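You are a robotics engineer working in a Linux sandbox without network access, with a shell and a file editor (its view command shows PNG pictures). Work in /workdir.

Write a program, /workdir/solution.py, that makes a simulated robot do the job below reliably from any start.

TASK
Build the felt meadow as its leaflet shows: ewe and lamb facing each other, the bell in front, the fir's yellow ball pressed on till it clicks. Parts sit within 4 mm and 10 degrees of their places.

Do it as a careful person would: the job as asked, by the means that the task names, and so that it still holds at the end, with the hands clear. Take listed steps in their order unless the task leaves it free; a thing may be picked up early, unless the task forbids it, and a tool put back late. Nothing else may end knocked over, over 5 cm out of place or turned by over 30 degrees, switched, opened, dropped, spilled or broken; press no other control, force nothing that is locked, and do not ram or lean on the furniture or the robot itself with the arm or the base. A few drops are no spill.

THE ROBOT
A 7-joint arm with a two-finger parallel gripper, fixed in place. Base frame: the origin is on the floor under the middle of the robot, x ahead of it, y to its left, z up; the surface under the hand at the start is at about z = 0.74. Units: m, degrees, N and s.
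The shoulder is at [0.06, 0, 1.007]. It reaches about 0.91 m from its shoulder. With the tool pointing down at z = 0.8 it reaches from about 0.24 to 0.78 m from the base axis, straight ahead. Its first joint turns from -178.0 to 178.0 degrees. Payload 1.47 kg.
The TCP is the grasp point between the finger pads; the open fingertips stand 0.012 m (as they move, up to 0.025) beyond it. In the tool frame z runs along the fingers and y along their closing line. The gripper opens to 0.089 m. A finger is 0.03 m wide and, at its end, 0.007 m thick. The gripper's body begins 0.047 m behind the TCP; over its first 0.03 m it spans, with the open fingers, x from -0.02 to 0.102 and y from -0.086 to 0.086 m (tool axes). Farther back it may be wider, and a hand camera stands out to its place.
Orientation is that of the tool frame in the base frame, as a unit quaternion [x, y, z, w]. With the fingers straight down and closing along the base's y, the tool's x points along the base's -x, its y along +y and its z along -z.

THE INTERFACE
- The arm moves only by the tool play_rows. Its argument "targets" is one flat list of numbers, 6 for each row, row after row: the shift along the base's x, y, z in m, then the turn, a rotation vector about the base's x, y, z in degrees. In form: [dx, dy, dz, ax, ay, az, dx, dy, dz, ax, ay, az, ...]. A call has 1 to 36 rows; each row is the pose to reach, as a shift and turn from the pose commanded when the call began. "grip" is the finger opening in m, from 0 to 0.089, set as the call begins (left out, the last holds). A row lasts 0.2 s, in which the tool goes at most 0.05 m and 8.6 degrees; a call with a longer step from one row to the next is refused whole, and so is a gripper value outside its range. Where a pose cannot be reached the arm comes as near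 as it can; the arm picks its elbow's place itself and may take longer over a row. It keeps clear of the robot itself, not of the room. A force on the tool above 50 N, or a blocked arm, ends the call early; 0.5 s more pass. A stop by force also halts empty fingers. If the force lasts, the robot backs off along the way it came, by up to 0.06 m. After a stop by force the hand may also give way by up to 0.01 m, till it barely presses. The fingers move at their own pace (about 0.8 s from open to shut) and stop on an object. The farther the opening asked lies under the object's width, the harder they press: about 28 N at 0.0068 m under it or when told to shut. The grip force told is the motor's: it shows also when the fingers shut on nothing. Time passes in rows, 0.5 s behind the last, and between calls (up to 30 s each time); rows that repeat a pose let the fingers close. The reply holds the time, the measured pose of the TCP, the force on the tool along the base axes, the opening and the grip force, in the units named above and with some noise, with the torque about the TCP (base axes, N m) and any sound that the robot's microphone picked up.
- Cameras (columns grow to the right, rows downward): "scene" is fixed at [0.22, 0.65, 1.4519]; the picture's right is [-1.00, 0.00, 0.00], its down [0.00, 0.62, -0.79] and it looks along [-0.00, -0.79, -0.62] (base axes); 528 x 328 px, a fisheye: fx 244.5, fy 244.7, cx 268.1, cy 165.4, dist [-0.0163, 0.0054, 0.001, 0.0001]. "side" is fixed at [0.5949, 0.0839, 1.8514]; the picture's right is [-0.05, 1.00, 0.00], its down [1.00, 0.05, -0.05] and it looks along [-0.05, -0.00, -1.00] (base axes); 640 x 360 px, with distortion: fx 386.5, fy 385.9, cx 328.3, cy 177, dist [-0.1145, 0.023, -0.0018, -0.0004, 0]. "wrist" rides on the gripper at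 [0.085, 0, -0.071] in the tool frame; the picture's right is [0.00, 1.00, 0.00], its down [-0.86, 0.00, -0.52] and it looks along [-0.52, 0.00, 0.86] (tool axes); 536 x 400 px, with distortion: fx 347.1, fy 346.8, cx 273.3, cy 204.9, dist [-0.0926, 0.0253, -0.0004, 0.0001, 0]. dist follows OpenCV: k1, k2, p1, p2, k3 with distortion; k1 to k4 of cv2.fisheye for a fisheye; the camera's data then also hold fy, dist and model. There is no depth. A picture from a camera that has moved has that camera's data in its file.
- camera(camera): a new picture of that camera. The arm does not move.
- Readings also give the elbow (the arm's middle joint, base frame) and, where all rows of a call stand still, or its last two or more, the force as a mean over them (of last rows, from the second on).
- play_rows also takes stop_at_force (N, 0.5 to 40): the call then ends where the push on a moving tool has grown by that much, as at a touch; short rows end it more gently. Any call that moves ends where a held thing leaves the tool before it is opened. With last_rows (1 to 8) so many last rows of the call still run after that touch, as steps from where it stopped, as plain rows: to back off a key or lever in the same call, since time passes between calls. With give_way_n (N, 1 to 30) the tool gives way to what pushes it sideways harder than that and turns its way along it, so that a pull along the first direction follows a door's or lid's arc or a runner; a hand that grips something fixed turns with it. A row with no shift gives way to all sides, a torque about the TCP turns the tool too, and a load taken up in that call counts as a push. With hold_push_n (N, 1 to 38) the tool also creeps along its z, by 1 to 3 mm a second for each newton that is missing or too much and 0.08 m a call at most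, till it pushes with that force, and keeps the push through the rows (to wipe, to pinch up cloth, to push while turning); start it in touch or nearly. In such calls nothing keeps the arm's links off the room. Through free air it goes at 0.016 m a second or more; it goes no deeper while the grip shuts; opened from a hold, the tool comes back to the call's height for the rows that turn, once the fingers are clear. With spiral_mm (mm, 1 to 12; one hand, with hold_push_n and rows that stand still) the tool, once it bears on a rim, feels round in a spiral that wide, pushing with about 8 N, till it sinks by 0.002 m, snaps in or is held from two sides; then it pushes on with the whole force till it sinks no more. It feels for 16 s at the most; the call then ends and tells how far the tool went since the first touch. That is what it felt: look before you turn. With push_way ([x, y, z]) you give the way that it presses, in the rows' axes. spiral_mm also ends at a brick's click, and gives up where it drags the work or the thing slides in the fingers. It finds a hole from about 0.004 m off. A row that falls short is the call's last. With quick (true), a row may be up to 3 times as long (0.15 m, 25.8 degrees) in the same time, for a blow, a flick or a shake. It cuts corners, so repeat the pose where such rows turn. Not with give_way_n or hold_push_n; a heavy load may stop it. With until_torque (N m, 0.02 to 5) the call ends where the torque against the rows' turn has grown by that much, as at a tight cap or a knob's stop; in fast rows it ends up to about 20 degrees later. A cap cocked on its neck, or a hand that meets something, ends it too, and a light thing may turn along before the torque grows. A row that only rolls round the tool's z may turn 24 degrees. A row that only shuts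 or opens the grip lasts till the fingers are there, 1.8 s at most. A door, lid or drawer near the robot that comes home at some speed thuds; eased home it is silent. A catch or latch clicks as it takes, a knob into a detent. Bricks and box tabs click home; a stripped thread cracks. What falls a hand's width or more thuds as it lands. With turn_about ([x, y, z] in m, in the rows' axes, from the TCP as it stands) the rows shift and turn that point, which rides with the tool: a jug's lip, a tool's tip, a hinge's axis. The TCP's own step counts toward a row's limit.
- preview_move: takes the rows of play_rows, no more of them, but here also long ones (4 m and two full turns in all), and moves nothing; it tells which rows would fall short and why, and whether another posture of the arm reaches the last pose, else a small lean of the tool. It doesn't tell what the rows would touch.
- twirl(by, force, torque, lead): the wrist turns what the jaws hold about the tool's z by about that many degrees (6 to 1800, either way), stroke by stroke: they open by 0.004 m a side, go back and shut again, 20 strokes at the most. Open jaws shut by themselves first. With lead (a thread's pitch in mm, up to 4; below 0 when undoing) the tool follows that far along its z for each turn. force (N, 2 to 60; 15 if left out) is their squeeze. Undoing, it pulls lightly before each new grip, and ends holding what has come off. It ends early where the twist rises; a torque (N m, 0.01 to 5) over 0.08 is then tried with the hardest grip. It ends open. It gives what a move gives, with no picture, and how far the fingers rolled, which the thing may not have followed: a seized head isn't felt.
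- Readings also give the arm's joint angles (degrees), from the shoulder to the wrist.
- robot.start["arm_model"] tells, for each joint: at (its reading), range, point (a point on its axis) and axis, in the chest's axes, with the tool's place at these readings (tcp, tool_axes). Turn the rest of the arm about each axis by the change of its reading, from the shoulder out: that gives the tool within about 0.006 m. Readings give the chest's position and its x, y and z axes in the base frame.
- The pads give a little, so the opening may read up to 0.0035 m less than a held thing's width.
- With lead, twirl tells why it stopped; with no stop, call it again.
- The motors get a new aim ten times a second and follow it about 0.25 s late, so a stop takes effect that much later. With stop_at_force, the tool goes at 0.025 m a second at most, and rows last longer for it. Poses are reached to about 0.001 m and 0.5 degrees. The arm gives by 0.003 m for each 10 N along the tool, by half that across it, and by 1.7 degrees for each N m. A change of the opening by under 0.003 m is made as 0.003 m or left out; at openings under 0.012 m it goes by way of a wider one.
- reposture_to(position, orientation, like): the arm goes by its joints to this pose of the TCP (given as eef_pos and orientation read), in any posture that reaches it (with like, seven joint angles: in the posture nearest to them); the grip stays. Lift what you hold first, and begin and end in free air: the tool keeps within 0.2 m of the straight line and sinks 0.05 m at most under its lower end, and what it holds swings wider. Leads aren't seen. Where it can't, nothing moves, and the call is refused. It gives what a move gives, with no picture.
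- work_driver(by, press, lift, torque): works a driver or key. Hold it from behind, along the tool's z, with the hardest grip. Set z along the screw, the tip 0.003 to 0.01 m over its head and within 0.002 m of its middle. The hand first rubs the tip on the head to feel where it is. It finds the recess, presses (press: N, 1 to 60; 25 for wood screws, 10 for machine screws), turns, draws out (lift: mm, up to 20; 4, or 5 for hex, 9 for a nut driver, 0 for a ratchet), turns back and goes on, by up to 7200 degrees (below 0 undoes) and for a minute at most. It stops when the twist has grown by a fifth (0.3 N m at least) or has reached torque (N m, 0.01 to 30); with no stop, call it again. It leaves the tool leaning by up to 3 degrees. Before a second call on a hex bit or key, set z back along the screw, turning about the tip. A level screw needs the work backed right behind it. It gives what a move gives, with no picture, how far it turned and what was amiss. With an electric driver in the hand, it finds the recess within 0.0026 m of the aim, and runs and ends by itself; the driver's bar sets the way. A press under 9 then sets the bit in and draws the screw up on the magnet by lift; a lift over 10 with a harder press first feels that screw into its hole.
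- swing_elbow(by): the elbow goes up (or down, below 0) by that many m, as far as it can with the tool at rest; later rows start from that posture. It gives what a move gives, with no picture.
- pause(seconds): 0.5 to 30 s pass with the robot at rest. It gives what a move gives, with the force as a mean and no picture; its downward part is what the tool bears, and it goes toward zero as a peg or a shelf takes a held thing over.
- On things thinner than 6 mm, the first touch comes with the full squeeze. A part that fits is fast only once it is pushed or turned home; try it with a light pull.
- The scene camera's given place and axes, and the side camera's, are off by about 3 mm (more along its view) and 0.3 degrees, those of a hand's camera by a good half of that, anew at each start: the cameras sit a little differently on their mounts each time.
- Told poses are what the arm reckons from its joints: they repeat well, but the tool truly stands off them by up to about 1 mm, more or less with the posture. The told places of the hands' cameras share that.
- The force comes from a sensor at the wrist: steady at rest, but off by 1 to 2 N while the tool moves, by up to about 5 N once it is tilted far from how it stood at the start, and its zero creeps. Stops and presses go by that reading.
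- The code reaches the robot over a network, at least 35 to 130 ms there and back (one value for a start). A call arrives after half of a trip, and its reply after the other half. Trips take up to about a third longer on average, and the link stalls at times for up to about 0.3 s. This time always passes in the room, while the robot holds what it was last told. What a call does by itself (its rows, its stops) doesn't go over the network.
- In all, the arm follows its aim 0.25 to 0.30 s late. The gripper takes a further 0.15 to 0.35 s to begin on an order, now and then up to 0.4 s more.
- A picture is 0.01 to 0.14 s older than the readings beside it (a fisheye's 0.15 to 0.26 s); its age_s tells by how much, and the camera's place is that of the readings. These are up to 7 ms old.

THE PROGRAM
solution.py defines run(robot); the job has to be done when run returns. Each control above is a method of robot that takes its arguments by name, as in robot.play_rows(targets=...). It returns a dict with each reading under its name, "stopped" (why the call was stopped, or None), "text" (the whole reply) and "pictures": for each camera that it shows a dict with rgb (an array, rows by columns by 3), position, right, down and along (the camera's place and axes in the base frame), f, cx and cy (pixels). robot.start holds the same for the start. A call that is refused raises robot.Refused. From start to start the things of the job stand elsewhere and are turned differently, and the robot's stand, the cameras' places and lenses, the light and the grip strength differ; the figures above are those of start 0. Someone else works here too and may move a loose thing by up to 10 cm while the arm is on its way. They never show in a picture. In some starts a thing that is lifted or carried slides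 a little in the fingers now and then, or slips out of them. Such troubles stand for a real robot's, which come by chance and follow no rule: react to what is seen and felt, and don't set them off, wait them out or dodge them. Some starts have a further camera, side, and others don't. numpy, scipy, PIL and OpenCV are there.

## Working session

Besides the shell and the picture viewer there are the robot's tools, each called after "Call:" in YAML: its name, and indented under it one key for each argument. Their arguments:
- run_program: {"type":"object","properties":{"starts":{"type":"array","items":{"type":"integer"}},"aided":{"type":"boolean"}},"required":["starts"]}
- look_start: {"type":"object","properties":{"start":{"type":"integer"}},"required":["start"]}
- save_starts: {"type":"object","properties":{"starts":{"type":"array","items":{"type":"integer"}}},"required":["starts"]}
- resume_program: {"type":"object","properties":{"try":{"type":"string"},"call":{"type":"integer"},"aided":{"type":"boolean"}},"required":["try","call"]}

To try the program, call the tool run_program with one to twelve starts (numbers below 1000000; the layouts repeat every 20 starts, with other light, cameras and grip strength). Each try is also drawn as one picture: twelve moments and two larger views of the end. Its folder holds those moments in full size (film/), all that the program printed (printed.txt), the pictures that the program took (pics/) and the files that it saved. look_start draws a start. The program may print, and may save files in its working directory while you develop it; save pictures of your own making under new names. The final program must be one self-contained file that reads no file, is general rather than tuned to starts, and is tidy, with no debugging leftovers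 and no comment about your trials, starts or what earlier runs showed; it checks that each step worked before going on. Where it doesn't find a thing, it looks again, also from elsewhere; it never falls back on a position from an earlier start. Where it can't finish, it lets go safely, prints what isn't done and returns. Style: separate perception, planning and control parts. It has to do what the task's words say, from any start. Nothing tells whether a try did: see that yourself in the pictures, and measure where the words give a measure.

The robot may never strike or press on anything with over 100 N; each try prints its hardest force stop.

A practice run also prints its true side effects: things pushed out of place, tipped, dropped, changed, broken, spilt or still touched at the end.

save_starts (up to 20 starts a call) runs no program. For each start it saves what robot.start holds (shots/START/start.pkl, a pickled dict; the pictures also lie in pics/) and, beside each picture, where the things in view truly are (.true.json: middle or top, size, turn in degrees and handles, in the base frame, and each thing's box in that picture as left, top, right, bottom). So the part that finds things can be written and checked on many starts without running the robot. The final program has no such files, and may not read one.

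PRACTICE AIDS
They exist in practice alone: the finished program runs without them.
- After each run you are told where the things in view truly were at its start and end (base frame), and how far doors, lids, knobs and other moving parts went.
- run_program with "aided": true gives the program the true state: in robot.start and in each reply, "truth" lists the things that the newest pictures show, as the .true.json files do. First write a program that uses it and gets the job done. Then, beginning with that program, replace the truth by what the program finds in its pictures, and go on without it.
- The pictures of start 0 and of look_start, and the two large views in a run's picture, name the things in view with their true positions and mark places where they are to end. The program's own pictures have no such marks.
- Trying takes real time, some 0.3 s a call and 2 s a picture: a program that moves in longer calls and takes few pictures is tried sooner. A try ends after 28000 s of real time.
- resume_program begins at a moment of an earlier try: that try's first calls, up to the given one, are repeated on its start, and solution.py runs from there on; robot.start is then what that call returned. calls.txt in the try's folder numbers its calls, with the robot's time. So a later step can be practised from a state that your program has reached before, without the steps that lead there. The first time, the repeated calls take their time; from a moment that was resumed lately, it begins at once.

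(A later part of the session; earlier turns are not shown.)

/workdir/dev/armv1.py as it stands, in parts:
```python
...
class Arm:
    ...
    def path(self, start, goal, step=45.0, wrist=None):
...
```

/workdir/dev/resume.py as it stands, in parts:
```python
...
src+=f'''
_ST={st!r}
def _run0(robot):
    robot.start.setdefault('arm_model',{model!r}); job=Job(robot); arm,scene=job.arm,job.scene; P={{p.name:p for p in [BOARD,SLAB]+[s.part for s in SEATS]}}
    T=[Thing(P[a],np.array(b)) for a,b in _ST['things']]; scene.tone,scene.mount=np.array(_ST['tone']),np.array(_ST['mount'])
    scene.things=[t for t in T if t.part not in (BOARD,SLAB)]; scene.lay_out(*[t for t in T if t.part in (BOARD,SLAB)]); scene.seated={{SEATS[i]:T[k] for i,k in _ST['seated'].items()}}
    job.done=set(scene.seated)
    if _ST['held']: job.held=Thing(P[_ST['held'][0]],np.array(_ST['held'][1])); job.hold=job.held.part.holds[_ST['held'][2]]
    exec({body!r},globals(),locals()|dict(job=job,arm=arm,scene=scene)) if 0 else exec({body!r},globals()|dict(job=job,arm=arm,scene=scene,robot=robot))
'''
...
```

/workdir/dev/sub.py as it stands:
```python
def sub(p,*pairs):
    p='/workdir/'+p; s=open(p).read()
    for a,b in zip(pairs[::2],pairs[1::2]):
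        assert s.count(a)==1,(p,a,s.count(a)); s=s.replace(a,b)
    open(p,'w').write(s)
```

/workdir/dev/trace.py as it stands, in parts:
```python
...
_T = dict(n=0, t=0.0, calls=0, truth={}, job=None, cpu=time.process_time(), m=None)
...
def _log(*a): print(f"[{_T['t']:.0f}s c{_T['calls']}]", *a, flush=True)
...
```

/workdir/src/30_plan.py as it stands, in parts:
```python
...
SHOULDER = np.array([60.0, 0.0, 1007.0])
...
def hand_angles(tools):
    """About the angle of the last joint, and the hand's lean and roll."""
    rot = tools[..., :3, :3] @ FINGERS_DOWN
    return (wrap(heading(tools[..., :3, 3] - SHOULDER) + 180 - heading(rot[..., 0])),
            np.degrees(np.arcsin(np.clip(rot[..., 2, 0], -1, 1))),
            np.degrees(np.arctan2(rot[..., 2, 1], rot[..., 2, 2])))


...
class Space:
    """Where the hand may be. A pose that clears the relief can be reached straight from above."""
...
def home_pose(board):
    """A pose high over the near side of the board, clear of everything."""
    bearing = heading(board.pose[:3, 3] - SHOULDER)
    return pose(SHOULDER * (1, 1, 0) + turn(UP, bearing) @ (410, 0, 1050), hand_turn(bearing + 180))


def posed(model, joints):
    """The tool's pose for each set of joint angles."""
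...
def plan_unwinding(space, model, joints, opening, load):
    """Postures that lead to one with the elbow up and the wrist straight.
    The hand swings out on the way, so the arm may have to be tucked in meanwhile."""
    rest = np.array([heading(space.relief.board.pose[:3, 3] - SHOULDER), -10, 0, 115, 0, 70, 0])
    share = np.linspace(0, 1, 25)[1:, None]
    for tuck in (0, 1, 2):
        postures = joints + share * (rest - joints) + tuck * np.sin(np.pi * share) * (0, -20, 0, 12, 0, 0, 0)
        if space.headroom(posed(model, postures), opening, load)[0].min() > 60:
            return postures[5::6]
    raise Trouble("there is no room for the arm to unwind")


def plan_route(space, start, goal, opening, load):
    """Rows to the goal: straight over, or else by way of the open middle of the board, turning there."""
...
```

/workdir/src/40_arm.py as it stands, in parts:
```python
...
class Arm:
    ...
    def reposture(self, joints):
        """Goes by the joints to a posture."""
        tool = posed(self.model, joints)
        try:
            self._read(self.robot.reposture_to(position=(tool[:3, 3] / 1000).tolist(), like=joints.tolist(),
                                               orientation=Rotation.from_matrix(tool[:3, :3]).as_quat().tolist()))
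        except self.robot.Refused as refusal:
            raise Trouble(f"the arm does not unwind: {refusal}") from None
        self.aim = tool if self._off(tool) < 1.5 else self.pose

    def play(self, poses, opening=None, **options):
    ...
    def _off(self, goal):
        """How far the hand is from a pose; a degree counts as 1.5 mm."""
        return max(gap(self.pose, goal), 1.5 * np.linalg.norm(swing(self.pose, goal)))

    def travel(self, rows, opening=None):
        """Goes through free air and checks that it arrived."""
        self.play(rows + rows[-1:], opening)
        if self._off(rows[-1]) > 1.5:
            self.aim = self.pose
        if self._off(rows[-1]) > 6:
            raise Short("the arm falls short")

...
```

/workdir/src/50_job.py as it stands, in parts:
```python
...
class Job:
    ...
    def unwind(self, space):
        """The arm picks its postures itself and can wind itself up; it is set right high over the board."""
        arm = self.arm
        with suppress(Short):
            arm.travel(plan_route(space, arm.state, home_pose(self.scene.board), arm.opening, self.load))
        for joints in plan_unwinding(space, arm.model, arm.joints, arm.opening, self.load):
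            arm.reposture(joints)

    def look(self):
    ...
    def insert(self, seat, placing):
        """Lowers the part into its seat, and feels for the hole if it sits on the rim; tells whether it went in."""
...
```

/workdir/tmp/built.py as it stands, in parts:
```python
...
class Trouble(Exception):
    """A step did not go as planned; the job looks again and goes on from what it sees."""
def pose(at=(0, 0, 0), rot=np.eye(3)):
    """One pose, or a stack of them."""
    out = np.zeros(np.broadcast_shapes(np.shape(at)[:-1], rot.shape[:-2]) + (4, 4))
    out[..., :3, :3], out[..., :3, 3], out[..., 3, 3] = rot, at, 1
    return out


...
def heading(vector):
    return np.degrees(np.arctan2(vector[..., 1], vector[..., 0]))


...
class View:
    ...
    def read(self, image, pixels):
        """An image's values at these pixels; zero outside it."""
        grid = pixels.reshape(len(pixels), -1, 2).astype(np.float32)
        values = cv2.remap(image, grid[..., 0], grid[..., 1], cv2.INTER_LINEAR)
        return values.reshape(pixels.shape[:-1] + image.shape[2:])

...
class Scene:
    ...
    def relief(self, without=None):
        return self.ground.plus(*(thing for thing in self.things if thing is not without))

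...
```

```bash
cd /workdir && cat runs/048*/log.txt
```

```text
[930s c0] start [ 164  -58 -126  160   22  -89  -54] [426.8 204.1 801.3] [-17.6 -54.3  22.5]
[933s c1] home [ 154  -45  -87   87  134  -94 -140] [ 433.9  166.7 1050.3] [ 0.  -0.3 -0.2] True
[934s c1] [ 121.  -36.  -65.   94.  101.  -53. -105.] [ 120  -36  -65   94  102  -52 -106] [ 616.5  121.6 1238.2] 0.25086102411624944 True
[934s c1]    raise the arm does not unwind: it found no way there; nothing moved ['<module>', 'run', '<module>', 'reposture']
Traceback (most recent call last):
  File "solution.py", line 2284, in run
    try: _run0(robot)
         ~~~~~^^^^^^^
  File "solution.py", line 2297, in _run0
    exec("J=lambda: np.array(_T['reply']['joint angles']).round().astype(int)\nspace=Space(scene.relief()); _log('start',J(),arm.pose[:3,3],np.array(hand_angles(arm.pose)))\ntry: arm.travel(plan_route(space,arm.state,home_pose(scene.board),arm.opening,job.load))\nexcept Trouble as e: pass\n_log('home',J(),arm.pose[:3,3],np.array(hand_angles(arm.pose)),arm.wound_up)\nfor j in plan_unwinding(space,arm.model,arm.joints,arm.opening,job.load):\n    arm.reposture(j); _log(j.round(),J(),arm.pose[:3,3],arm._off(posed(arm.model,j)),arm.wound_up)\narm.travel(plan_route(space,arm.state,home_pose(scene.board),arm.opening,job.load)); _log('home',J(),arm.pose[:3,3],np.array(hand_angles(arm.pose)),arm.wound_up)\n",globals(),locals()|dict(job=job,arm=arm,scene=scene)) if 0 else exec("J=lambda: np.array(_T['reply']['joint angles']).round().astype(int)\nspace=Space(scene.relief()); _log('start',J(),arm.pose[:3,3],np.array(hand_angles(arm.pose)))\ntry: arm.travel(plan_route(space,arm.state,home_pose(scene.board),arm.opening,job.load))\nexcept Trouble as e: pass\n_log('home',J(),arm.pose[:3,3],np.array(hand_angles(arm.pose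)),arm.wound_up)\nfor j in plan_unwinding(space,arm.model,arm.joints,arm.opening,job.load):\n    arm.reposture(j); _log(j.round(),J(),arm.pose[:3,3],arm._off(posed(arm.model,j)),arm.wound_up)\narm.travel(plan_route(space,arm.state,home_pose(scene.board),arm.opening,job.load)); _log('home',J(),arm.pose[:3,3],np.array(hand_angles(arm.pose)),arm.wound_up)\n",globals()|dict(job=job,arm=arm,scene=scene,robot=robot))
                                                                                                                                                                                                                                                                                                                                                                                                                                                                                                                                                                                                                                                                                                                                                                                                     ~~~~^^^^^^^^^^^^^^^^^^^^^^^^^^^^^^^^^^^^^^^^^^^^^^^^^^^^^^^^^^^^^^^^^^^^^^^^^^^^^^^^^^^^^^^^^^^^^^^^^^^^^^^^^^^^^^^^^^^^^^^^^^^^^^^^^^^^^^^^^^^^^^^^^^^^^^^^^^^^^^^^^^^^^^^^^^^^^^^^^^^^^^^^^^^^^^^^^^^^^^^^^^^^^^^^^^^^^^^^^^^^^^^^^^^^^^^^^^^^^^^^^^^^^^^^^^^^^^^^^^^^^^^^^^^^^^^^^^^^^^^^^^^^^^^^^^^^^^^^^^^^^^^^^^^^^^^^^^^^^^^^^^^^^^^^^^^^^^^^^^^^^^^^^^^^^^^^^^^^^^^^^^^^^^^^^^^^^^^^^^^^^^^^^^^^^^^^^^^^^^^^^^^^^^^^^^^^^^^^^^^^^^^^^^^^^^^^^^^^^^^^^^^^^^^^^^^^^^^^^^^^^^^^^^^^^^^^^^^^^^^^^^^^^^^^^^^^^^^^^^^^^^^^^^^^^^^^^^^^^^^^^^^^^^^^^^^^^^^^^^^^^^^^^^^^^^^^^^^^^^^^^^^^^^^^^^^^^^^^^^^^^^^^^^^^^^^^^^^^^^^^^^^^^^^^^^^^^^^^^^^^^^^^^^^^^^^^^^^^^^^^^^^^^^^^^^^^^^^^^^^^^^^^^^^^^^^^^^^^^^^^^^^^^^^^^^^^^^^^^^^^^^^^^^^^^^^^^^^^^^^^^^^^^^^^^^^^^^^^^^^^^^^^^^^^^^^^^^^^^
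  File "<string>", line 7, in <module>
  File "solution.py", line 1611, in reposture
    raise Trouble(f"the arm does not unwind: {refusal}") from None
<run_path>.Trouble: the arm does not unwind: it found no way there; nothing moved
[934s c1] END cpu 1
```

```bash
cd /workdir && python - <<'EOF'
s=open('/workdir/dev/resume.py').read()
import re
i=s.index("    exec({body!r},globals(),locals()"); j=s.index("\n",i)
s=s[:i]+"    exec(_BODY,globals()|dict(job=job,arm=arm,scene=scene,robot=robot))"+s[j:]
s=s.replace("_ST={st!r}","_ST={st!r}\n_BODY={body!r}")
open('/workdir/dev/resume.py','w').write(s)
EOF
cat > tmp/e2.py <<'EOF'
J=lambda: np.array(_T['reply']['joint angles']).round().astype(int)
space=Space(scene.relief()); _log('start',J(),arm.pose[:3,3],np.array(hand_angles(arm.pose)))
try: arm.travel(plan_route(space,arm.state,home_pose(scene.board),arm.opening,job.load))
except Trouble as e: pass
_log('home',J(),arm.pose[:3,3],np.array(hand_angles(arm.pose)),arm.wound_up)
rest=np.array([heading(scene.board.pose[:3, 3] - SHOULDER), -10, 0, 115, 0, 70, 0]); j0=arm.joints
for s in np.linspace(0,1,13)[1:]:
    j=j0+s*(rest-j0)
    try: arm.reposture(j); ok=True
    except Trouble: ok=False
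    _log(ok,j.round(),posed(arm.model,j)[:3,3],J(),arm.pose[:3,3],arm.wound_up)
arm.travel(plan_route(space,arm.state,home_pose(scene.board),arm.opening,job.load)); _log('home',J(),arm.pose[:3,3],np.array(hand_angles(arm.pose)),arm.wound_up)
EOF
python dev/resume.py 045_start201 41 tmp/e2.py 5000
```

```text
picture call 206
```

Call:
resume_program:
  try: "045_start201"
  call: 216
  aided: true

```text
start 201: the program ran to its end; ended at 391 s after 14 calls; force stops 0; side effects: fm lamb leg1 is still touched; picture: runs/049_start201/film.png
truly, at the start (base frame, m): meadow slab middle [0.566, 0.241, 0.761], turned -45.0 degrees; black leg middle [0.346, 0.248, 0.779], turned -45.0 degrees; black leg middle [0.377, 0.217, 0.779], turned -45.0 degrees; black leg middle [0.408, 0.186, 0.779], turned -45.0 degrees; black leg middle [0.439, 0.155, 0.779], turned -45.0 degrees; ewe body middle [0.448, 0.471, 0.785], turned 22.0 degrees; ewe head middle [0.351, 0.511, 0.763], turned -179.0 degrees; bell collar middle [0.4, 0.386, 0.76], turned -35.0 degrees; tail pompom middle [0.324, 0.277, 0.757], turned 149.0 degrees; brown leg middle [0.48, 0.114, 0.774], turned -45.0 degrees; brown leg middle [0.511, 0.083, 0.774], turned -45.0 degrees; brown leg middle [0.542, 0.052, 0.774], turned -45.0 degrees; brown leg middle [0.573, 0.021, 0.774], turned -45.0 degrees; lamb body middle [0.665, -0.127, 0.775], turned -68.0 degrees; lamb head middle [0.235, 0.386, 0.761], turned -44.0 degrees; fir trunk middle [0.672, 0.021, 0.816], turned -45.0 degrees
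truly, at the end (base frame, m): meadow slab middle [0.566, 0.241, 0.761], turned -45.0 degrees; ewe body middle [0.448, 0.471, 0.785], turned 22.0 degrees; ewe head middle [0.351, 0.511, 0.763], turned -179.0 degrees; bell collar middle [0.4, 0.386, 0.76], turned -35.0 degrees; tail pompom middle [0.324, 0.277, 0.757], turned 149.0 degrees; brown leg middle [0.433, 0.166, 1.017], turned -62.0 degrees; brown leg middle [0.542, 0.052, 0.774], turned -45.0 degrees; brown leg middle [0.573, 0.021, 0.774], turned -45.0 degrees; lamb body middle [0.665, -0.127, 0.775], turned -68.0 degrees; lamb head middle [0.235, 0.386, 0.761], turned -44.0 degrees; fir trunk middle [0.672, 0.021, 0.816], turned -45.0 degrees; largest fir tier middle [0.781, 0.018, 0.759], turned -45.0 degrees; large fir tier middle [0.494, 0.028, 0.759], turned -52.0 degrees; small fir tier middle [0.909, 0.068, 0.758], turned 35.0 degrees; smallest fir tier middle [0.705, 0.113, 0.759], turned 46.0 degrees; felt top ball middle [0.74, -0.022, 0.758], turned 91.0 degrees
truly, parts that move: red bobbins drawer slides from 0 (shut) to 129 (open) mm: 0 at the start, 0 to 0 on the way, 0 at the end
[391s c2] END cpu 0
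```

```bash
cd /workdir && grep -v raise runs/049*/log.txt | cut -c1-200
```

```text
[373s c0] start [ 50  44  -9  98 143 -55 -51] [478.9 157.2 798.4] [ 80.1 -37.3   0.6]
[377s c1] home [   8   18   22   82  174  -81 -174] [ 434.1  167.  1049.9] [ 0.4 -0.1 -0.1] True
[378s c1] True [   9.   15.   20.   85.  159.  -69. -159.] [ 504.6  133.  1049.5] [  11   15   18   85  160  -69 -160] [ 504.1  133.2 1049.7] True
[379s c1] True [  11.   13.   18.   88.  145.  -56. -145.] [ 573.4  108.5 1076.7] [  13   13   15   87  146  -56 -146] [ 574.   108.4 1076.7] True
[380s c1] True [  12.   11.   16.   90.  130.  -44. -130.] [ 631.7  102.6 1123.2] [  16   11   12   90  132  -43 -132] [ 632.4  102.6 1123.5] True
[381s c1] True [  13.    8.   15.   93.  116.  -31. -116.] [ 672.8  119.2 1176.7] [  18    8    9   92  118  -30 -117] [ 672.9  119.6 1176.5] True
[382s c1] True [  15.    6.   13.   96.  101.  -18. -101.] [ 693.   156.  1223.4] [  20    6    6   95  105  -17 -105] [ 693.3  156.5 1223.4] True
[383s c1] True [ 16.   4.  11.  99.  87.  -6. -87.] [ 692.2  205.1 1251.8] [ 20   4   7  98  89  -6 -89] [ 692.1  205.2 1252.7] True
[384s c1] True [ 17.   2.   9. 101.  72.   7. -72.] [ 672.9  254.9 1255. ] [ 20   2   6 101  74   7 -74] [ 672.9  254.9 1255.6] False
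[385s c1] True [ 19.  -1.   7. 104.  58.  20. -58.] [ 639.8  293.  1232.4] [ 20  -1   6 104  58  20 -58] [ 639.4  292.5 1232.1] False
[386s c1] True [ 20.  -3.   6. 107.  43.  32. -43.] [ 598.2  308.4 1189.7] [ 19  -3   6 107  44  32 -44] [ 597.7  308.1 1188.9] False
[388s c1] True [ 21.  -5.   4. 110.  29.  45. -29.] [ 553.7  294.8 1137. ] [ 18  -5   7 110  30  45 -30] [ 553.6  294.3 1136.3] False
[389s c1] True [ 23.  -8.   2. 112.  14.  57. -14.] [ 510.1  251.3 1087. ] [ 22  -8   3 112  14  57 -15] [ 510.3  251.  1086.9] False
[390s c1] True [ 24. -10.   0. 115.   0.  70.   0.] [ 469.9  182.8 1051.6] [ 19 -10   5 115   1  70  -1] [ 469.7  182.5 1052. ] False
[391s c2] home [ 23 -14   1 118   0  76   0] [ 434.3  166.9 1049.8] [ 0.  -0.1  0.2] False
[391s c2] END cpu 0
```

```bash
cd /workdir && cat > tmp/p.py <<'EOF'
import sys; sys.path.insert(0,'dev')
from sub import sub
sub('src/30_plan.py','return postures[5::6]','return postures[1::2]')
sub('src/40_arm.py','''        """Goes by the joints to a posture."""
''','''        """Goes by the joints to a posture; tells whether there was a way."""
''','''        except self.robot.Refused as refusal:
            raise Trouble(f"the arm does not unwind: {refusal}") from None
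        self.aim = tool if self._off(tool) < 1.5 else self.pose
''','''        except self.robot.Refused:
            return False
        self.aim = tool if self._off(tool) < 1.5 else self.pose
        return True
''')
sub('src/50_job.py','''        for joints in plan_unwinding(space, arm.model, arm.joints, arm.opening, self.load):
            arm.reposture(joints)
''','''        postures = plan_unwinding(space, arm.model, arm.joints, arm.opening, self.load)
        for joints in () if arm.reposture(postures[-1]) else postures:
            arm.reposture(joints)
        if arm.wound_up:
            raise Trouble("the arm does not unwind")
''')
EOF
python tmp/p.py; cat dev/why.py; cat dev/drops.py; cat tmp/v.py; python tmp/v.py 2 1.0 045_start207 95 96; cp tmp/a.png tmp/b.png;  python tmp/v.py 2 1.0 045_start208 90 91; python -c "
import cv2,numpy as np
cv2.imwrite('/workdir/tmp/a.png',np.vstack([cv2.imread('/workdir/tmp/b.png'),cv2.imread('/workdir/tmp/a.png')]))"
```

```text
exec(open('/workdir/dev/drops.py').read().split("if __name__")[0])
def why(a):
    k,idx=a; j,t,seat=case(k,idx); g,park=j.choose(t,seat,0)
    res='NONE' if g is None else 'direct' if park is None else 'lay' if len(park.goals)==1 else f"p{angle_between(park.goals[0][:3,2],UP):.0f}"
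    if res!='NONE': return None
    sc=j.scene; space=Space(sc.relief(t)); beside=Space(space.relief.plus(t))
    holds,local,own=zip(*grips(t.part)); local=np.array(local)[:,None]; picks=(levelled(t)@twins(t.part))@local
    ok=np.isfinite(reach_costs(picks,25)); n=collections.Counter(); leans=[]
    for kk in np.flatnonzero(ok.any(1))[:1]:
        c=clearances(space,beside,picks[kk,ok[kk]],holds[kk].width)[0]; n[t.part.holds.index(holds[kk])]+=int(np.isfinite(c).sum()); leans+=list(hand_angles(picks[kk,ok[kk]][np.isfinite(c)])[1])
    rel=sc.relief(t); x,y=rel.grid(); z=rel.height(t.middle); free=cv2.distanceTransform(np.uint8(rel.heights<z+3),cv2.DIST_L2,5)*1.5
    d=free[rel.cells(carry(t.pose,t.part.dots))].min()
    return f"{k} {res} {'' if g is None else 'h%d'%t.part.holds.index(g.hold)} board{carry(inverse(sc.board.pose),t.middle).round().astype(int)} r{np.linalg.norm((t.middle-SHOULDER)[:2]):.0f} ax{wrap(heading(t.pose[:3,2])-heading(t.middle-SHOULDER)):.0f} up{t.pose[2,:3]} free{d:.0f} picks{dict(n)} lean{np.round([min(leans),max(leans)]) if leans else ''}"
if __name__=='__main__':
    for idx in map(int,sys.argv[2:]):
        print(SEATS[idx].part.name)
        with Pool(2) as p:
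            for r in p.map(why,[(k,idx) for k in range(int(sys.argv[1]))]):
                if r: print('  ',r,flush=True)
exec(open('/workdir/dev/lib.py').read())
from multiprocessing import Pool
import re,collections
RUNS=['038_start121','038_start133','038_start102','038_start104','038_start107','038_start109','038_start112','038_start115']
def rest(part,rng):
    P=part.corners-part.middle; n=unit(rng.normal(size=3)); h=lambda n:(-(P@n.T)).max(0)
    for w in np.repeat([.12,.06,.03,.01],25):
        c=unit(n+rng.normal(0,w,(30,3))*.5); k=h(c).argmin()
        if h(c[k:k+1])[0]<h(n[None])[0]: n=c[k]
    ax=unit(np.cross(n,UP)+1e-9); return turn(UP,rng.uniform(0,360))@turn(ax,angle_between(n,UP))
class A: pass
def case(k,idx):
    rng=np.random.default_rng(k); run=RUNS[k%len(RUNS)]; seat=SEATS[idx]; part=seat.part
    for n in range(10,120):
        r=rd(f'/workdir/runs/{run}/v{n:03d}.pkl')
        if r['held'] and r['held'][0]==part.name and len(r['seated'])==idx: break
    sc=shot(run,n).scene; R=rest(part,rng); rel=sc.relief()
    for _ in range(200):
        xy=carry(sc.board.pose,(rng.uniform(-330,330),rng.uniform(-150,140),0)); t=Thing(part,pose(xy-R@part.middle,R)); pts=carry(t.pose,part.dots)
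        H=rel.height(pts)
        if np.ptp(H)<1: break
    t.pose=raised(t.pose,H.max()-carry(t.pose,part.corners)[:,2].min()); t=right_way_up(t); sc.things.append(t)
    j=Job.__new__(Job); j.scene=sc; j.arm=A(); j.arm.state=np.zeros(6); return j,t,seat
def one(a):
    k,idx=a; j,t,seat=case(k,idx); t0=time.process_time(); g,park=j.choose(t,seat,0)
    res='NONE' if g is None else 'direct' if park is None else 'lay' if len(park.goals)==1 else f"p{angle_between(park.goals[0][:3,2],UP):.0f}"
    return idx,int(round(t.tilt/15)*15),res+('' if g is None else f"h{t.part.holds.index(g.hold)}"),time.process_time()-t0
if __name__=='__main__':
    N=int(sys.argv[1])
    for idx in map(int,sys.argv[2:]):
        with Pool(2) as p: R=p.map(one,[(k,idx) for k in range(N)])
        C=collections.defaultdict(collections.Counter)
        for r in R: C[r[1]][r[2]]+=1
        print(SEATS[idx].part.name,f"{max(r[3] for r in R):.0f}s",'; '.join(f"t{t}: "+' '.join(f"{a}x{b}" for a,b in c.most_common()) for t,c in sorted(C.items())),flush=True)
# v.py cols scale RUN n.. [RUN n..]
exec(open('/workdir/dev/lib.py').read())
ims=[]; sc=float(sys.argv[2])
for a in sys.argv[3:]:
    if '_' in a: run=a; continue
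    v=shot(run,int(a)); ims.append(cv2.resize(full(v,None,'v'+a)[::-1,::-1] if 0 else full(v,None,'v'+a),None,fx=sc,fy=sc,interpolation=cv2.INTER_AREA))
sheet(ims,int(sys.argv[1]))
```

View /workdir/tmp/a.png

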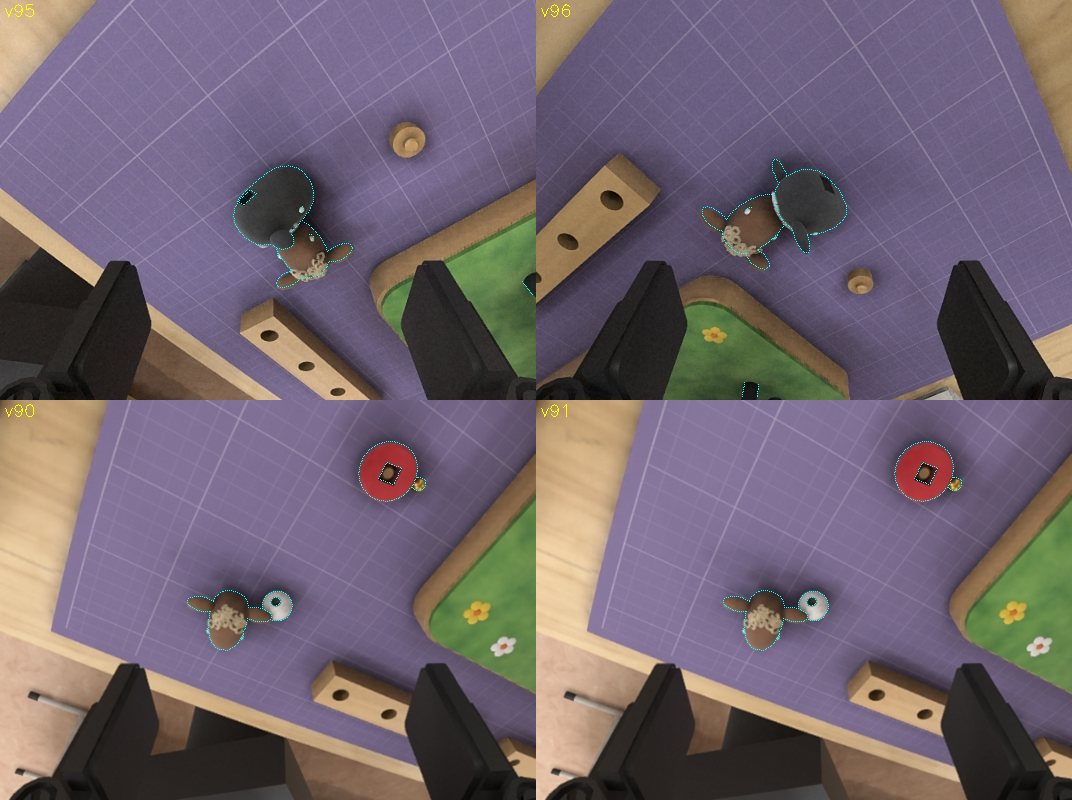

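```bash
cd /workdir && sed -n 1,330p src/20_vision.py
```

```text
# ---------------------------------------------------------------------------------------------
# Perception: the parts' shapes are fitted to pictures of the wrist camera.
# ---------------------------------------------------------------------------------------------

# Mean and spread of (log brightness, warmth, violet), measured from the board's own colour.
COLOURS = {
    "mat": ((-0.05, 0.00, 0.00), (0.35, 0.07, 0.035)),
    "grass": ((-0.07, 0.43, -0.65), (0.30, 0.08, 0.050)),
    "fir": ((-0.27, 0.02, -0.49), (0.26, 0.08, 0.085)),
    "wood": ((0.12, 0.66, -0.25), (0.36, 0.07, 0.022)),
    "beige": ((0.10, 0.48, -0.23), (0.30, 0.05, 0.018)),
    "brown": ((-0.38, 0.67, -0.15), (0.30, 0.09, 0.028)),
    "white": ((0.42, 0.19, -0.19), (0.26, 0.07, 0.022)),
    "dark": ((-0.65, 0.17, -0.18), (0.32, 0.07, 0.028)),
    "red": ((-0.25, 1.08, 0.33), (0.30, 0.16, 0.110)),
    "yellow": ((0.03, 1.12, -0.52), (0.30, 0.22, 0.075)),
    "cloth": ((-0.15, 1.10, -0.39), (0.42, 0.14, 0.045)),
    "shade": ((-1.35, 0.40, -0.35), (0.35, 0.40, 0.220)),
}
ODD_COLOUR = 0.15               # the likelihood of a colour that is none of these


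def tones(rgb):
    logs = np.log(cv2.GaussianBlur(rgb.astype(np.float32), (0, 0), 0.6) + 10)
    red, green, blue = logs.transpose(2, 0, 1)
    return np.dstack([logs.mean(2), red - blue, (red + blue) / 2 - green])


def board_tone(rgb):
    """The colour of the purple board in this picture, or None if little of it shows."""
    tone = tones(rgb)
    purple = (tone[..., 2] > 0.11) & (tone[..., 1] < 0.3) & (tone[..., 0] > 3.8)
    return np.median(tone[purple], axis=0) if purple.mean() > 0.04 else None


def evenly_lit(tone):
    """The tones without the patches of light and shade that show on the board and the grass."""
    small = tone[::4, ::4]
    board = (abs(small[..., 2]) < 0.06) & (abs(small[..., 1]) < 0.4)
    grass = (abs(small[..., 2] + 0.65) < 0.07) & (small[..., 1] > 0.3) & (small[..., 0] > -0.6)
    known = np.float32(board | grass)
    light = (small - grass[..., None] * np.float32(COLOURS["grass"][0])) * known[..., None] * np.float32([1, 1, 0])
    wide = cv2.GaussianBlur(light, (0, 0), 20) / (cv2.GaussianBlur(known, (0, 0), 20)[..., None] + 0.02)
    local = (cv2.GaussianBlur(light, (0, 0), 6) + 0.05 * wide) / (cv2.GaussianBlur(known, (0, 0), 6)[..., None] + 0.05)
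    return tone - cv2.resize(np.maximum(local, wide), tone.shape[1::-1])


@dataclass(eq=False)
class Thing:
    """A part at the pose where it was last seen."""
    part: Part
    pose: np.ndarray

    @property
    def middle(self):
        return carry(self.pose, self.part.middle)

    @property
    def tilt(self):
        return float(angle_between(self.pose[:3, 2], UP))


class View:
    """A picture with its camera. The mount is the camera's pose in the tool frame."""

    def __init__(self, picture, tool, opening, tone, mount):
        self.focal = np.array([picture["f"], picture["fy"]])
        self.centre = np.array([picture["cx"], picture["cy"]])
        self.distortion = np.array(picture["dist"], float)
        self.tones = tones(picture["rgb"]) - np.float32(tone)
        self.size = np.array(self.tones.shape[1::-1])
        layers, likely = cv2.split(evenly_lit(self.tones)), {}
        for name, (means, spreads) in COLOURS.items():
            misfit = 1 + sum(((layer - mean) / spread) ** 2 for layer, mean, spread in zip(layers, means, spreads)) / 6
            likely[name] = cv2.pow(misfit, -5) / float(np.prod(spreads))
        total = sum(likely.values()) + ODD_COLOUR
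        self._chances = {name: (value / total * 255).astype(np.uint8) for name, value in likely.items()}
        self._mixes, self.tool, self.opening = {}, tool, opening
        self.remount(mount)
        self.clear = ~self.shadow([carry(tool, points) for points in fingers(opening)], 3)

    def remount(self, mount):
        self.pose = self.tool @ mount
        self.at = self.pose[:3, 3]

    def chance(self, colours):
        """For each pixel, the chance that it has one of these colours."""
        if colours not in self._mixes:
            share = sum(self._chances[name].astype(np.float32) for name in colours) / 255
            self._mixes[colours] = 2 * share / (1 + share)
        return self._mixes[colours]

    def flat(self, points):
        """The points on the camera's unit image plane, and their depths."""
        local = (points - self.at) @ self.pose[:3, :3]
        depth = np.maximum(local[..., 2:], 5.0)
        return local[..., :2] / depth, depth

    def pixels(self, points):
        flat = self.flat(points)[0]
        x, y = flat[..., 0], flat[..., 1]
        k1, k2, p1, p2, k3 = self.distortion
        r2 = np.minimum(x * x + y * y, 1.5)
        bend = 1 + r2 * (k1 + r2 * (k2 + r2 * k3))
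        return np.stack([x * bend + 2 * p1 * x * y + p2 * (r2 + 2 * x * x),
                         y * bend + p1 * (r2 + 2 * y * y) + 2 * p2 * x * y], -1) * self.focal + self.centre

    def on_level(self, pixels, z):
        """Where the rays through these pixels meet a level plane."""
        lens = np.array([[self.focal[0], 0, self.centre[0]], [0, self.focal[1], self.centre[1]], [0, 0, 1]])
        flat = cv2.undistortPoints(np.reshape(pixels, (-1, 1, 2)).astype(float), lens, self.distortion)[:, 0]
        rays = np.c_[flat, np.ones(len(flat))] @ self.pose[:3, :3].T
        return self.at + rays * ((z - self.at[2]) / np.minimum(rays[:, 2], -1e-3))[:, None]

    def shadow(self, shapes, margin):
        """The pixels that these convex point sets cover."""
        mask = np.zeros(self.size[::-1], np.uint8)
        for points in shapes:
            outline = cv2.convexHull(np.clip(self.pixels(points), -5000, 5000).round().astype(np.int32))
            cv2.fillConvexPoly(mask, outline, 1)
        return cv2.dilate(mask, np.ones((2 * margin + 1,) * 2, np.uint8)) > 0

    def read(self, image, pixels):
        """An image's values at these pixels; zero outside it."""
        grid = pixels.reshape(len(pixels), -1, 2).astype(np.float32)
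        values = cv2.remap(image, grid[..., 0], grid[..., 1], cv2.INTER_LINEAR)
        return values.reshape(pixels.shape[:-1] + image.shape[2:])

    def shows(self, points, margin=3):
        """Whether the points lie in the picture and not behind the fingers."""
        pixels = self.pixels(points)
        inside = ((pixels >= margin) & (pixels < self.size - margin)).all(-1)
        column, row = np.clip(pixels, 0, self.size - 1).astype(int).T
        return inside & self.clear[row, column]


def first_hits(eye, points, pieces, place, grown=0.0):
    """For each piece, how far beyond each point the line of sight enters it."""
    back = inverse(place)
    start, local = carry(back, eye), carry(back, points)
    distance = np.linalg.norm(local - start, axis=1)
    return [piece.entry(start, unit(local - start), grown) - distance for piece in pieces]


def in_the_way(view, thing, others):
    """Those of the others that overlap a thing in this view."""
    def cone(of):
        way = of.middle - view.at
        return way, np.degrees(np.arcsin(min(1.0, of.part.radius / np.linalg.norm(way))))

    way, width = cone(thing)
    return [other for other in others if other is not thing
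            and angle_between(way, cone(other)[0]) < width + cone(other)[1]]


def unhidden(view, points, others):
    seen = view.shows(points)
    for other in others:
        solids = [piece for piece in other.part.pieces if piece.faces is None]
        for beyond in first_hits(view.at, points, solids, other.pose, 0.6):
            seen &= beyond > -2.0
    return seen


def outline(view, thing, others):
    """The edges of a thing that this view should show: (piece, points, outward normals in the picture)."""
    pieces = thing.part.pieces
    for piece in pieces:
        corners = carry(thing.pose, piece.corners)
        turned_away = piece.faces is not None and (thing.pose[:3, :3] @ piece.faces) @ unit(view.at - corners[0]) < 0.3
        if turned_away or not piece.weight:
            continue
        flat = view.flat(corners)[0] * view.focal
        ring = cv2.convexHull(flat.astype(np.float32), returnPoints=False)[:, 0]
        sides = flat[np.roll(ring, -1)] - flat[ring]
        lengths = np.linalg.norm(sides, axis=1) + 1e-9
        ends = np.cumsum(lengths)
        marks = np.arange(0.3, ends[-1], max(2.0, ends[-1] / 300))
        side = np.searchsorted(ends, marks)
        share = (1 - (ends[side] - marks) / lengths[side])[:, None]
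        points = corners[ring[side]] * (1 - share) + corners[np.roll(ring, -1)[side]] * share
        normals = sides[side][:, ::-1] * (1, -1) / lengths[side, None]
        seen = unhidden(view, points, others)
        solids = [other for other in pieces if other is not piece and other.faces is None and other.weight]
        for other, beyond in zip(solids, first_hits(view.at, points, solids, thing.pose)):
            seen &= np.isinf(beyond) if other.colours[0] == piece.colours[0] else beyond > -1.0
        if seen.any():
            yield piece, points[seen], normals[seen]


def find_edges(view, chance, points, normals, reach):
    """Along each normal, the offset in pixels of the nearest fitting edge, and its strength."""
    steps = np.arange(-reach - 3, reach + 3.1, 0.5)
    lines = view.pixels(points)[:, None] + normals[:, None] * steps[:, None]
    across = (normals[:, ::-1] * (1, -1))[:, None]
    tone = sum(view.read(view.tones, lines + k * across) for k in (-1, 0, 1)) * np.array([1.0, 2.1, 2.45]) / 3
    sums = np.cumsum(sum(view.read(chance, lines + k * across) for k in (-1, 0, 1)) / 3, axis=1)
    slope = np.linalg.norm(tone[:, 7:-5] - tone[:, 5:-7], axis=2)
    step = np.clip((sums[:, 5:-7] - sums[:, :-12] - sums[:, 11:-1] + sums[:, 6:-6]) / 5, 0, 1)
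    steps = steps[6:-6]
    merit = slope * (0.12 + step) * np.exp(-(steps / reach) ** 2)
    rows, best = np.arange(len(points)), np.clip(merit.argmax(1), 1, len(steps) - 2)
    before, peak, after = (slope[rows, best + k] for k in (-1, 0, 1))
    nudge = 0.25 * np.clip((before - after) / np.minimum(before - 2 * peak + after, -1e-6), -2, 2)
    return steps[best] + nudge, np.minimum(peak / 0.12, 1) * (0.25 + step[rows, best])


def misfits(view, chance, points, normals, reach):
    """For points on an edge: how their pixels move with them, how far off the edge is seen, and their weights."""
    offsets, strengths = find_edges(view, chance, points, normals, reach)
    flat, depth = view.flat(points)
    slopes = np.c_[normals, -(normals * flat).sum(1)] @ view.pose[:3, :3].T * view.focal[0] / depth
    return slopes, offsets, 0.6 * strengths / (1 + (offsets / max(0.8, reach / 2.5)) ** 2)


def levers(points, slopes, pivot):
    """How the misfits change with a shift (mm) and a turn (degrees) about the pivot."""
    return np.c_[slopes, np.radians(np.cross(points - pivot, slopes))]


def nudged(start, step, pivot):
    rot = Rotation.from_rotvec(step[3:6], degrees=True).as_matrix()
    return pose(pivot + step[:3] - rot @ pivot, rot) @ start


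def refine(thing, views, others, spread, reaches=(6, 4, 2.5, 2), axes=np.eye(3), pivot=None):
    """The thing moved to fit the edges in the views. The spread tells how far it may be off along and
    about the axes, which pass through a point of the part."""
    pivot = thing.part.middle if pivot is None else pivot
    to_axes = np.kron(np.eye(2), axes.T) / np.array(spread, float)[:, None]
    fitted, moved = Thing(thing.part, thing.pose), np.zeros(6)
    near = [in_the_way(view, thing, others) for view in views]
    for reach in reaches:
        centre = carry(fitted.pose, pivot)
        normal, pull = np.zeros((7, 7)), np.zeros(7)
        normal[:6, :6] = to_axes.T @ to_axes
        normal[6, 6] = 8.0      # blur makes all edges lie a little farther out or in
        pull[:6] = -normal[:6, :6] @ moved
        for view, blockers in zip(views, near):
            for piece, points, normals in outline(view, fitted, blockers):
                slopes, offsets, weights = misfits(view, view.chance(piece.colours), points, normals, reach)
                rows = np.c_[levers(points, slopes, centre), np.ones(len(points))]
                normal += piece.weight * rows.T @ (rows * weights[:, None])
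                pull += piece.weight * rows.T @ (offsets * weights)
        step = np.linalg.solve(normal, pull)[:6]
        fitted.pose, moved = nudged(fitted.pose, step, centre), moved + step
    return fitted


@dataclass
class Match:
    seen: float                 # how much of the thing the best view shows
    fill: float                 # how well the colours agree there
    edge: float                 # how much of its outline lies on a fitting edge

    @property
    def score(self):
        return self.fill * self.edge

    @property
    def good(self):
        return self.seen > 0.15 and self.fill > 0.3 and self.edge > 0.4 and self.score > 0.25


def match(thing, views, others):
    """How well the views agree with a thing at its pose."""
    part = thing.part
    points, normals = carry(thing.pose, part.dots), part.normals @ thing.pose[:3, :3].T
    seen, fills, edges = 0.0, np.zeros(2), np.zeros(2)
    for view in views:
        blockers = in_the_way(view, thing, others)
        facing = part.areas * np.clip((normals * unit(view.at - points)).sum(1) - 0.2, 0, 1)
        weights = facing * unhidden(view, points, blockers)
        if not weights.any():
            continue
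        solids = [piece for piece in part.pieces if piece.faces is None]
        weights = weights * (np.min(first_hits(view.at, points, solids, thing.pose), axis=0) > -1.5)
        seen = max(seen, weights.sum() / facing.sum())
        pixels, weights = view.pixels(points), weights / np.linalg.norm(view.at - thing.middle) ** 2
        for shade, colours in enumerate(part.palette):
            mine = part.shades == shade
            fills += (view.read(view.chance(colours), pixels[mine]) * weights[mine]).sum(), weights[mine].sum()
        for piece, rim, outward in outline(view, thing, blockers):
            offsets, strengths = find_edges(view, view.chance(piece.colours), rim, outward, 3)
            edges += piece.weight * np.array([(np.minimum(strengths / 0.6, 1) * np.exp(-(offsets / 1.8) ** 2)).sum(), len(rim)])
    return Match(seen, fills[0] / max(fills[1], 1e-12), edges[0] / max(edges[1], 1.0))


def rectangle(views, colour, z):
    """The pose and size of the rectangle round the largest patch of a colour, or None."""
    points = []
    for view in views:
        patch = cv2.morphologyEx(np.uint8((view.chance((colour,)) > 0.7) & view.clear), cv2.MORPH_OPEN, np.ones((5, 5)))
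        count, labels, stats, _ = cv2.connectedComponentsWithStats(patch)
        if count > 1 and stats[1:, 4].max() > 3000:
            rows, columns = np.nonzero(labels[::2, ::2] == 1 + stats[1:, 4].argmax())
            points.append(view.on_level(2 * np.c_[columns, rows], z)[:, :2])
    if not points:
        return None
    (x, y), size, angle = cv2.minAreaRect(np.vstack(points).astype(np.float32))
    return pose((x, y, z), turn(UP, angle + (90 if size[1] > size[0] else 0))), sorted(size, reverse=True)


def flat_thing(part, views, z, earlier=None):
    """The board or the slab, lying at this height, if the views show its whole length and width.
    If it was seen earlier, it has not been turned end for end since."""
    top = part.pieces[0].corners
    found = rectangle(views, part.colours[0], z + top[:, 2].max())
    if found is None or np.abs(np.array(found[1]) - np.ptp(top, axis=0)[:2]).max() > 25:
        return None
    ways = [Thing(part, found[0] @ pose((0, 0, -top[:, 2].max()), turn(UP, yaw))) for yaw in (0, 180)]
    ways = [refine(way, views, [], (8, 8, 0.01, 0.01, 0.01, 3), (8, 5, 3, 2)) for way in ways
            if earlier is None or way.pose[:3, 0] @ earlier.pose[:3, 0] >= 0]
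    return max(ways, key=lambda way: match(way, views, []).score)


def calibrate(views):
    """The camera's mount, fitted to the outline of the open fingertips."""
    mount, moved = CAMERA, np.zeros(6)
    stiffness = np.diag(1 / np.array([2, 2, 3, 0.1, 0.1, 0.2]) ** 2)
    for reach in (12, 6, 3, 2):
        normal, pull = stiffness.copy(), -stiffness @ moved
        for view in views:
            view.remount(mount)
            chance = view.chance(("dark", "shade"))
            for side, ends in product((-1, 1), finger_edges(view.opening)):
                points = carry(view.tool, np.linspace(*ends, 12) * (1, side, 1))
                along = unit(np.diff(view.flat(points[[0, -1]])[0], axis=0)).repeat(len(points), 0)
                slopes, offsets, weights = misfits(view, chance, points, along[:, ::-1] * (side, -side), reach)
                rows = -levers(points, slopes, view.at) @ np.kron(np.eye(2), view.pose[:3, :3])
```

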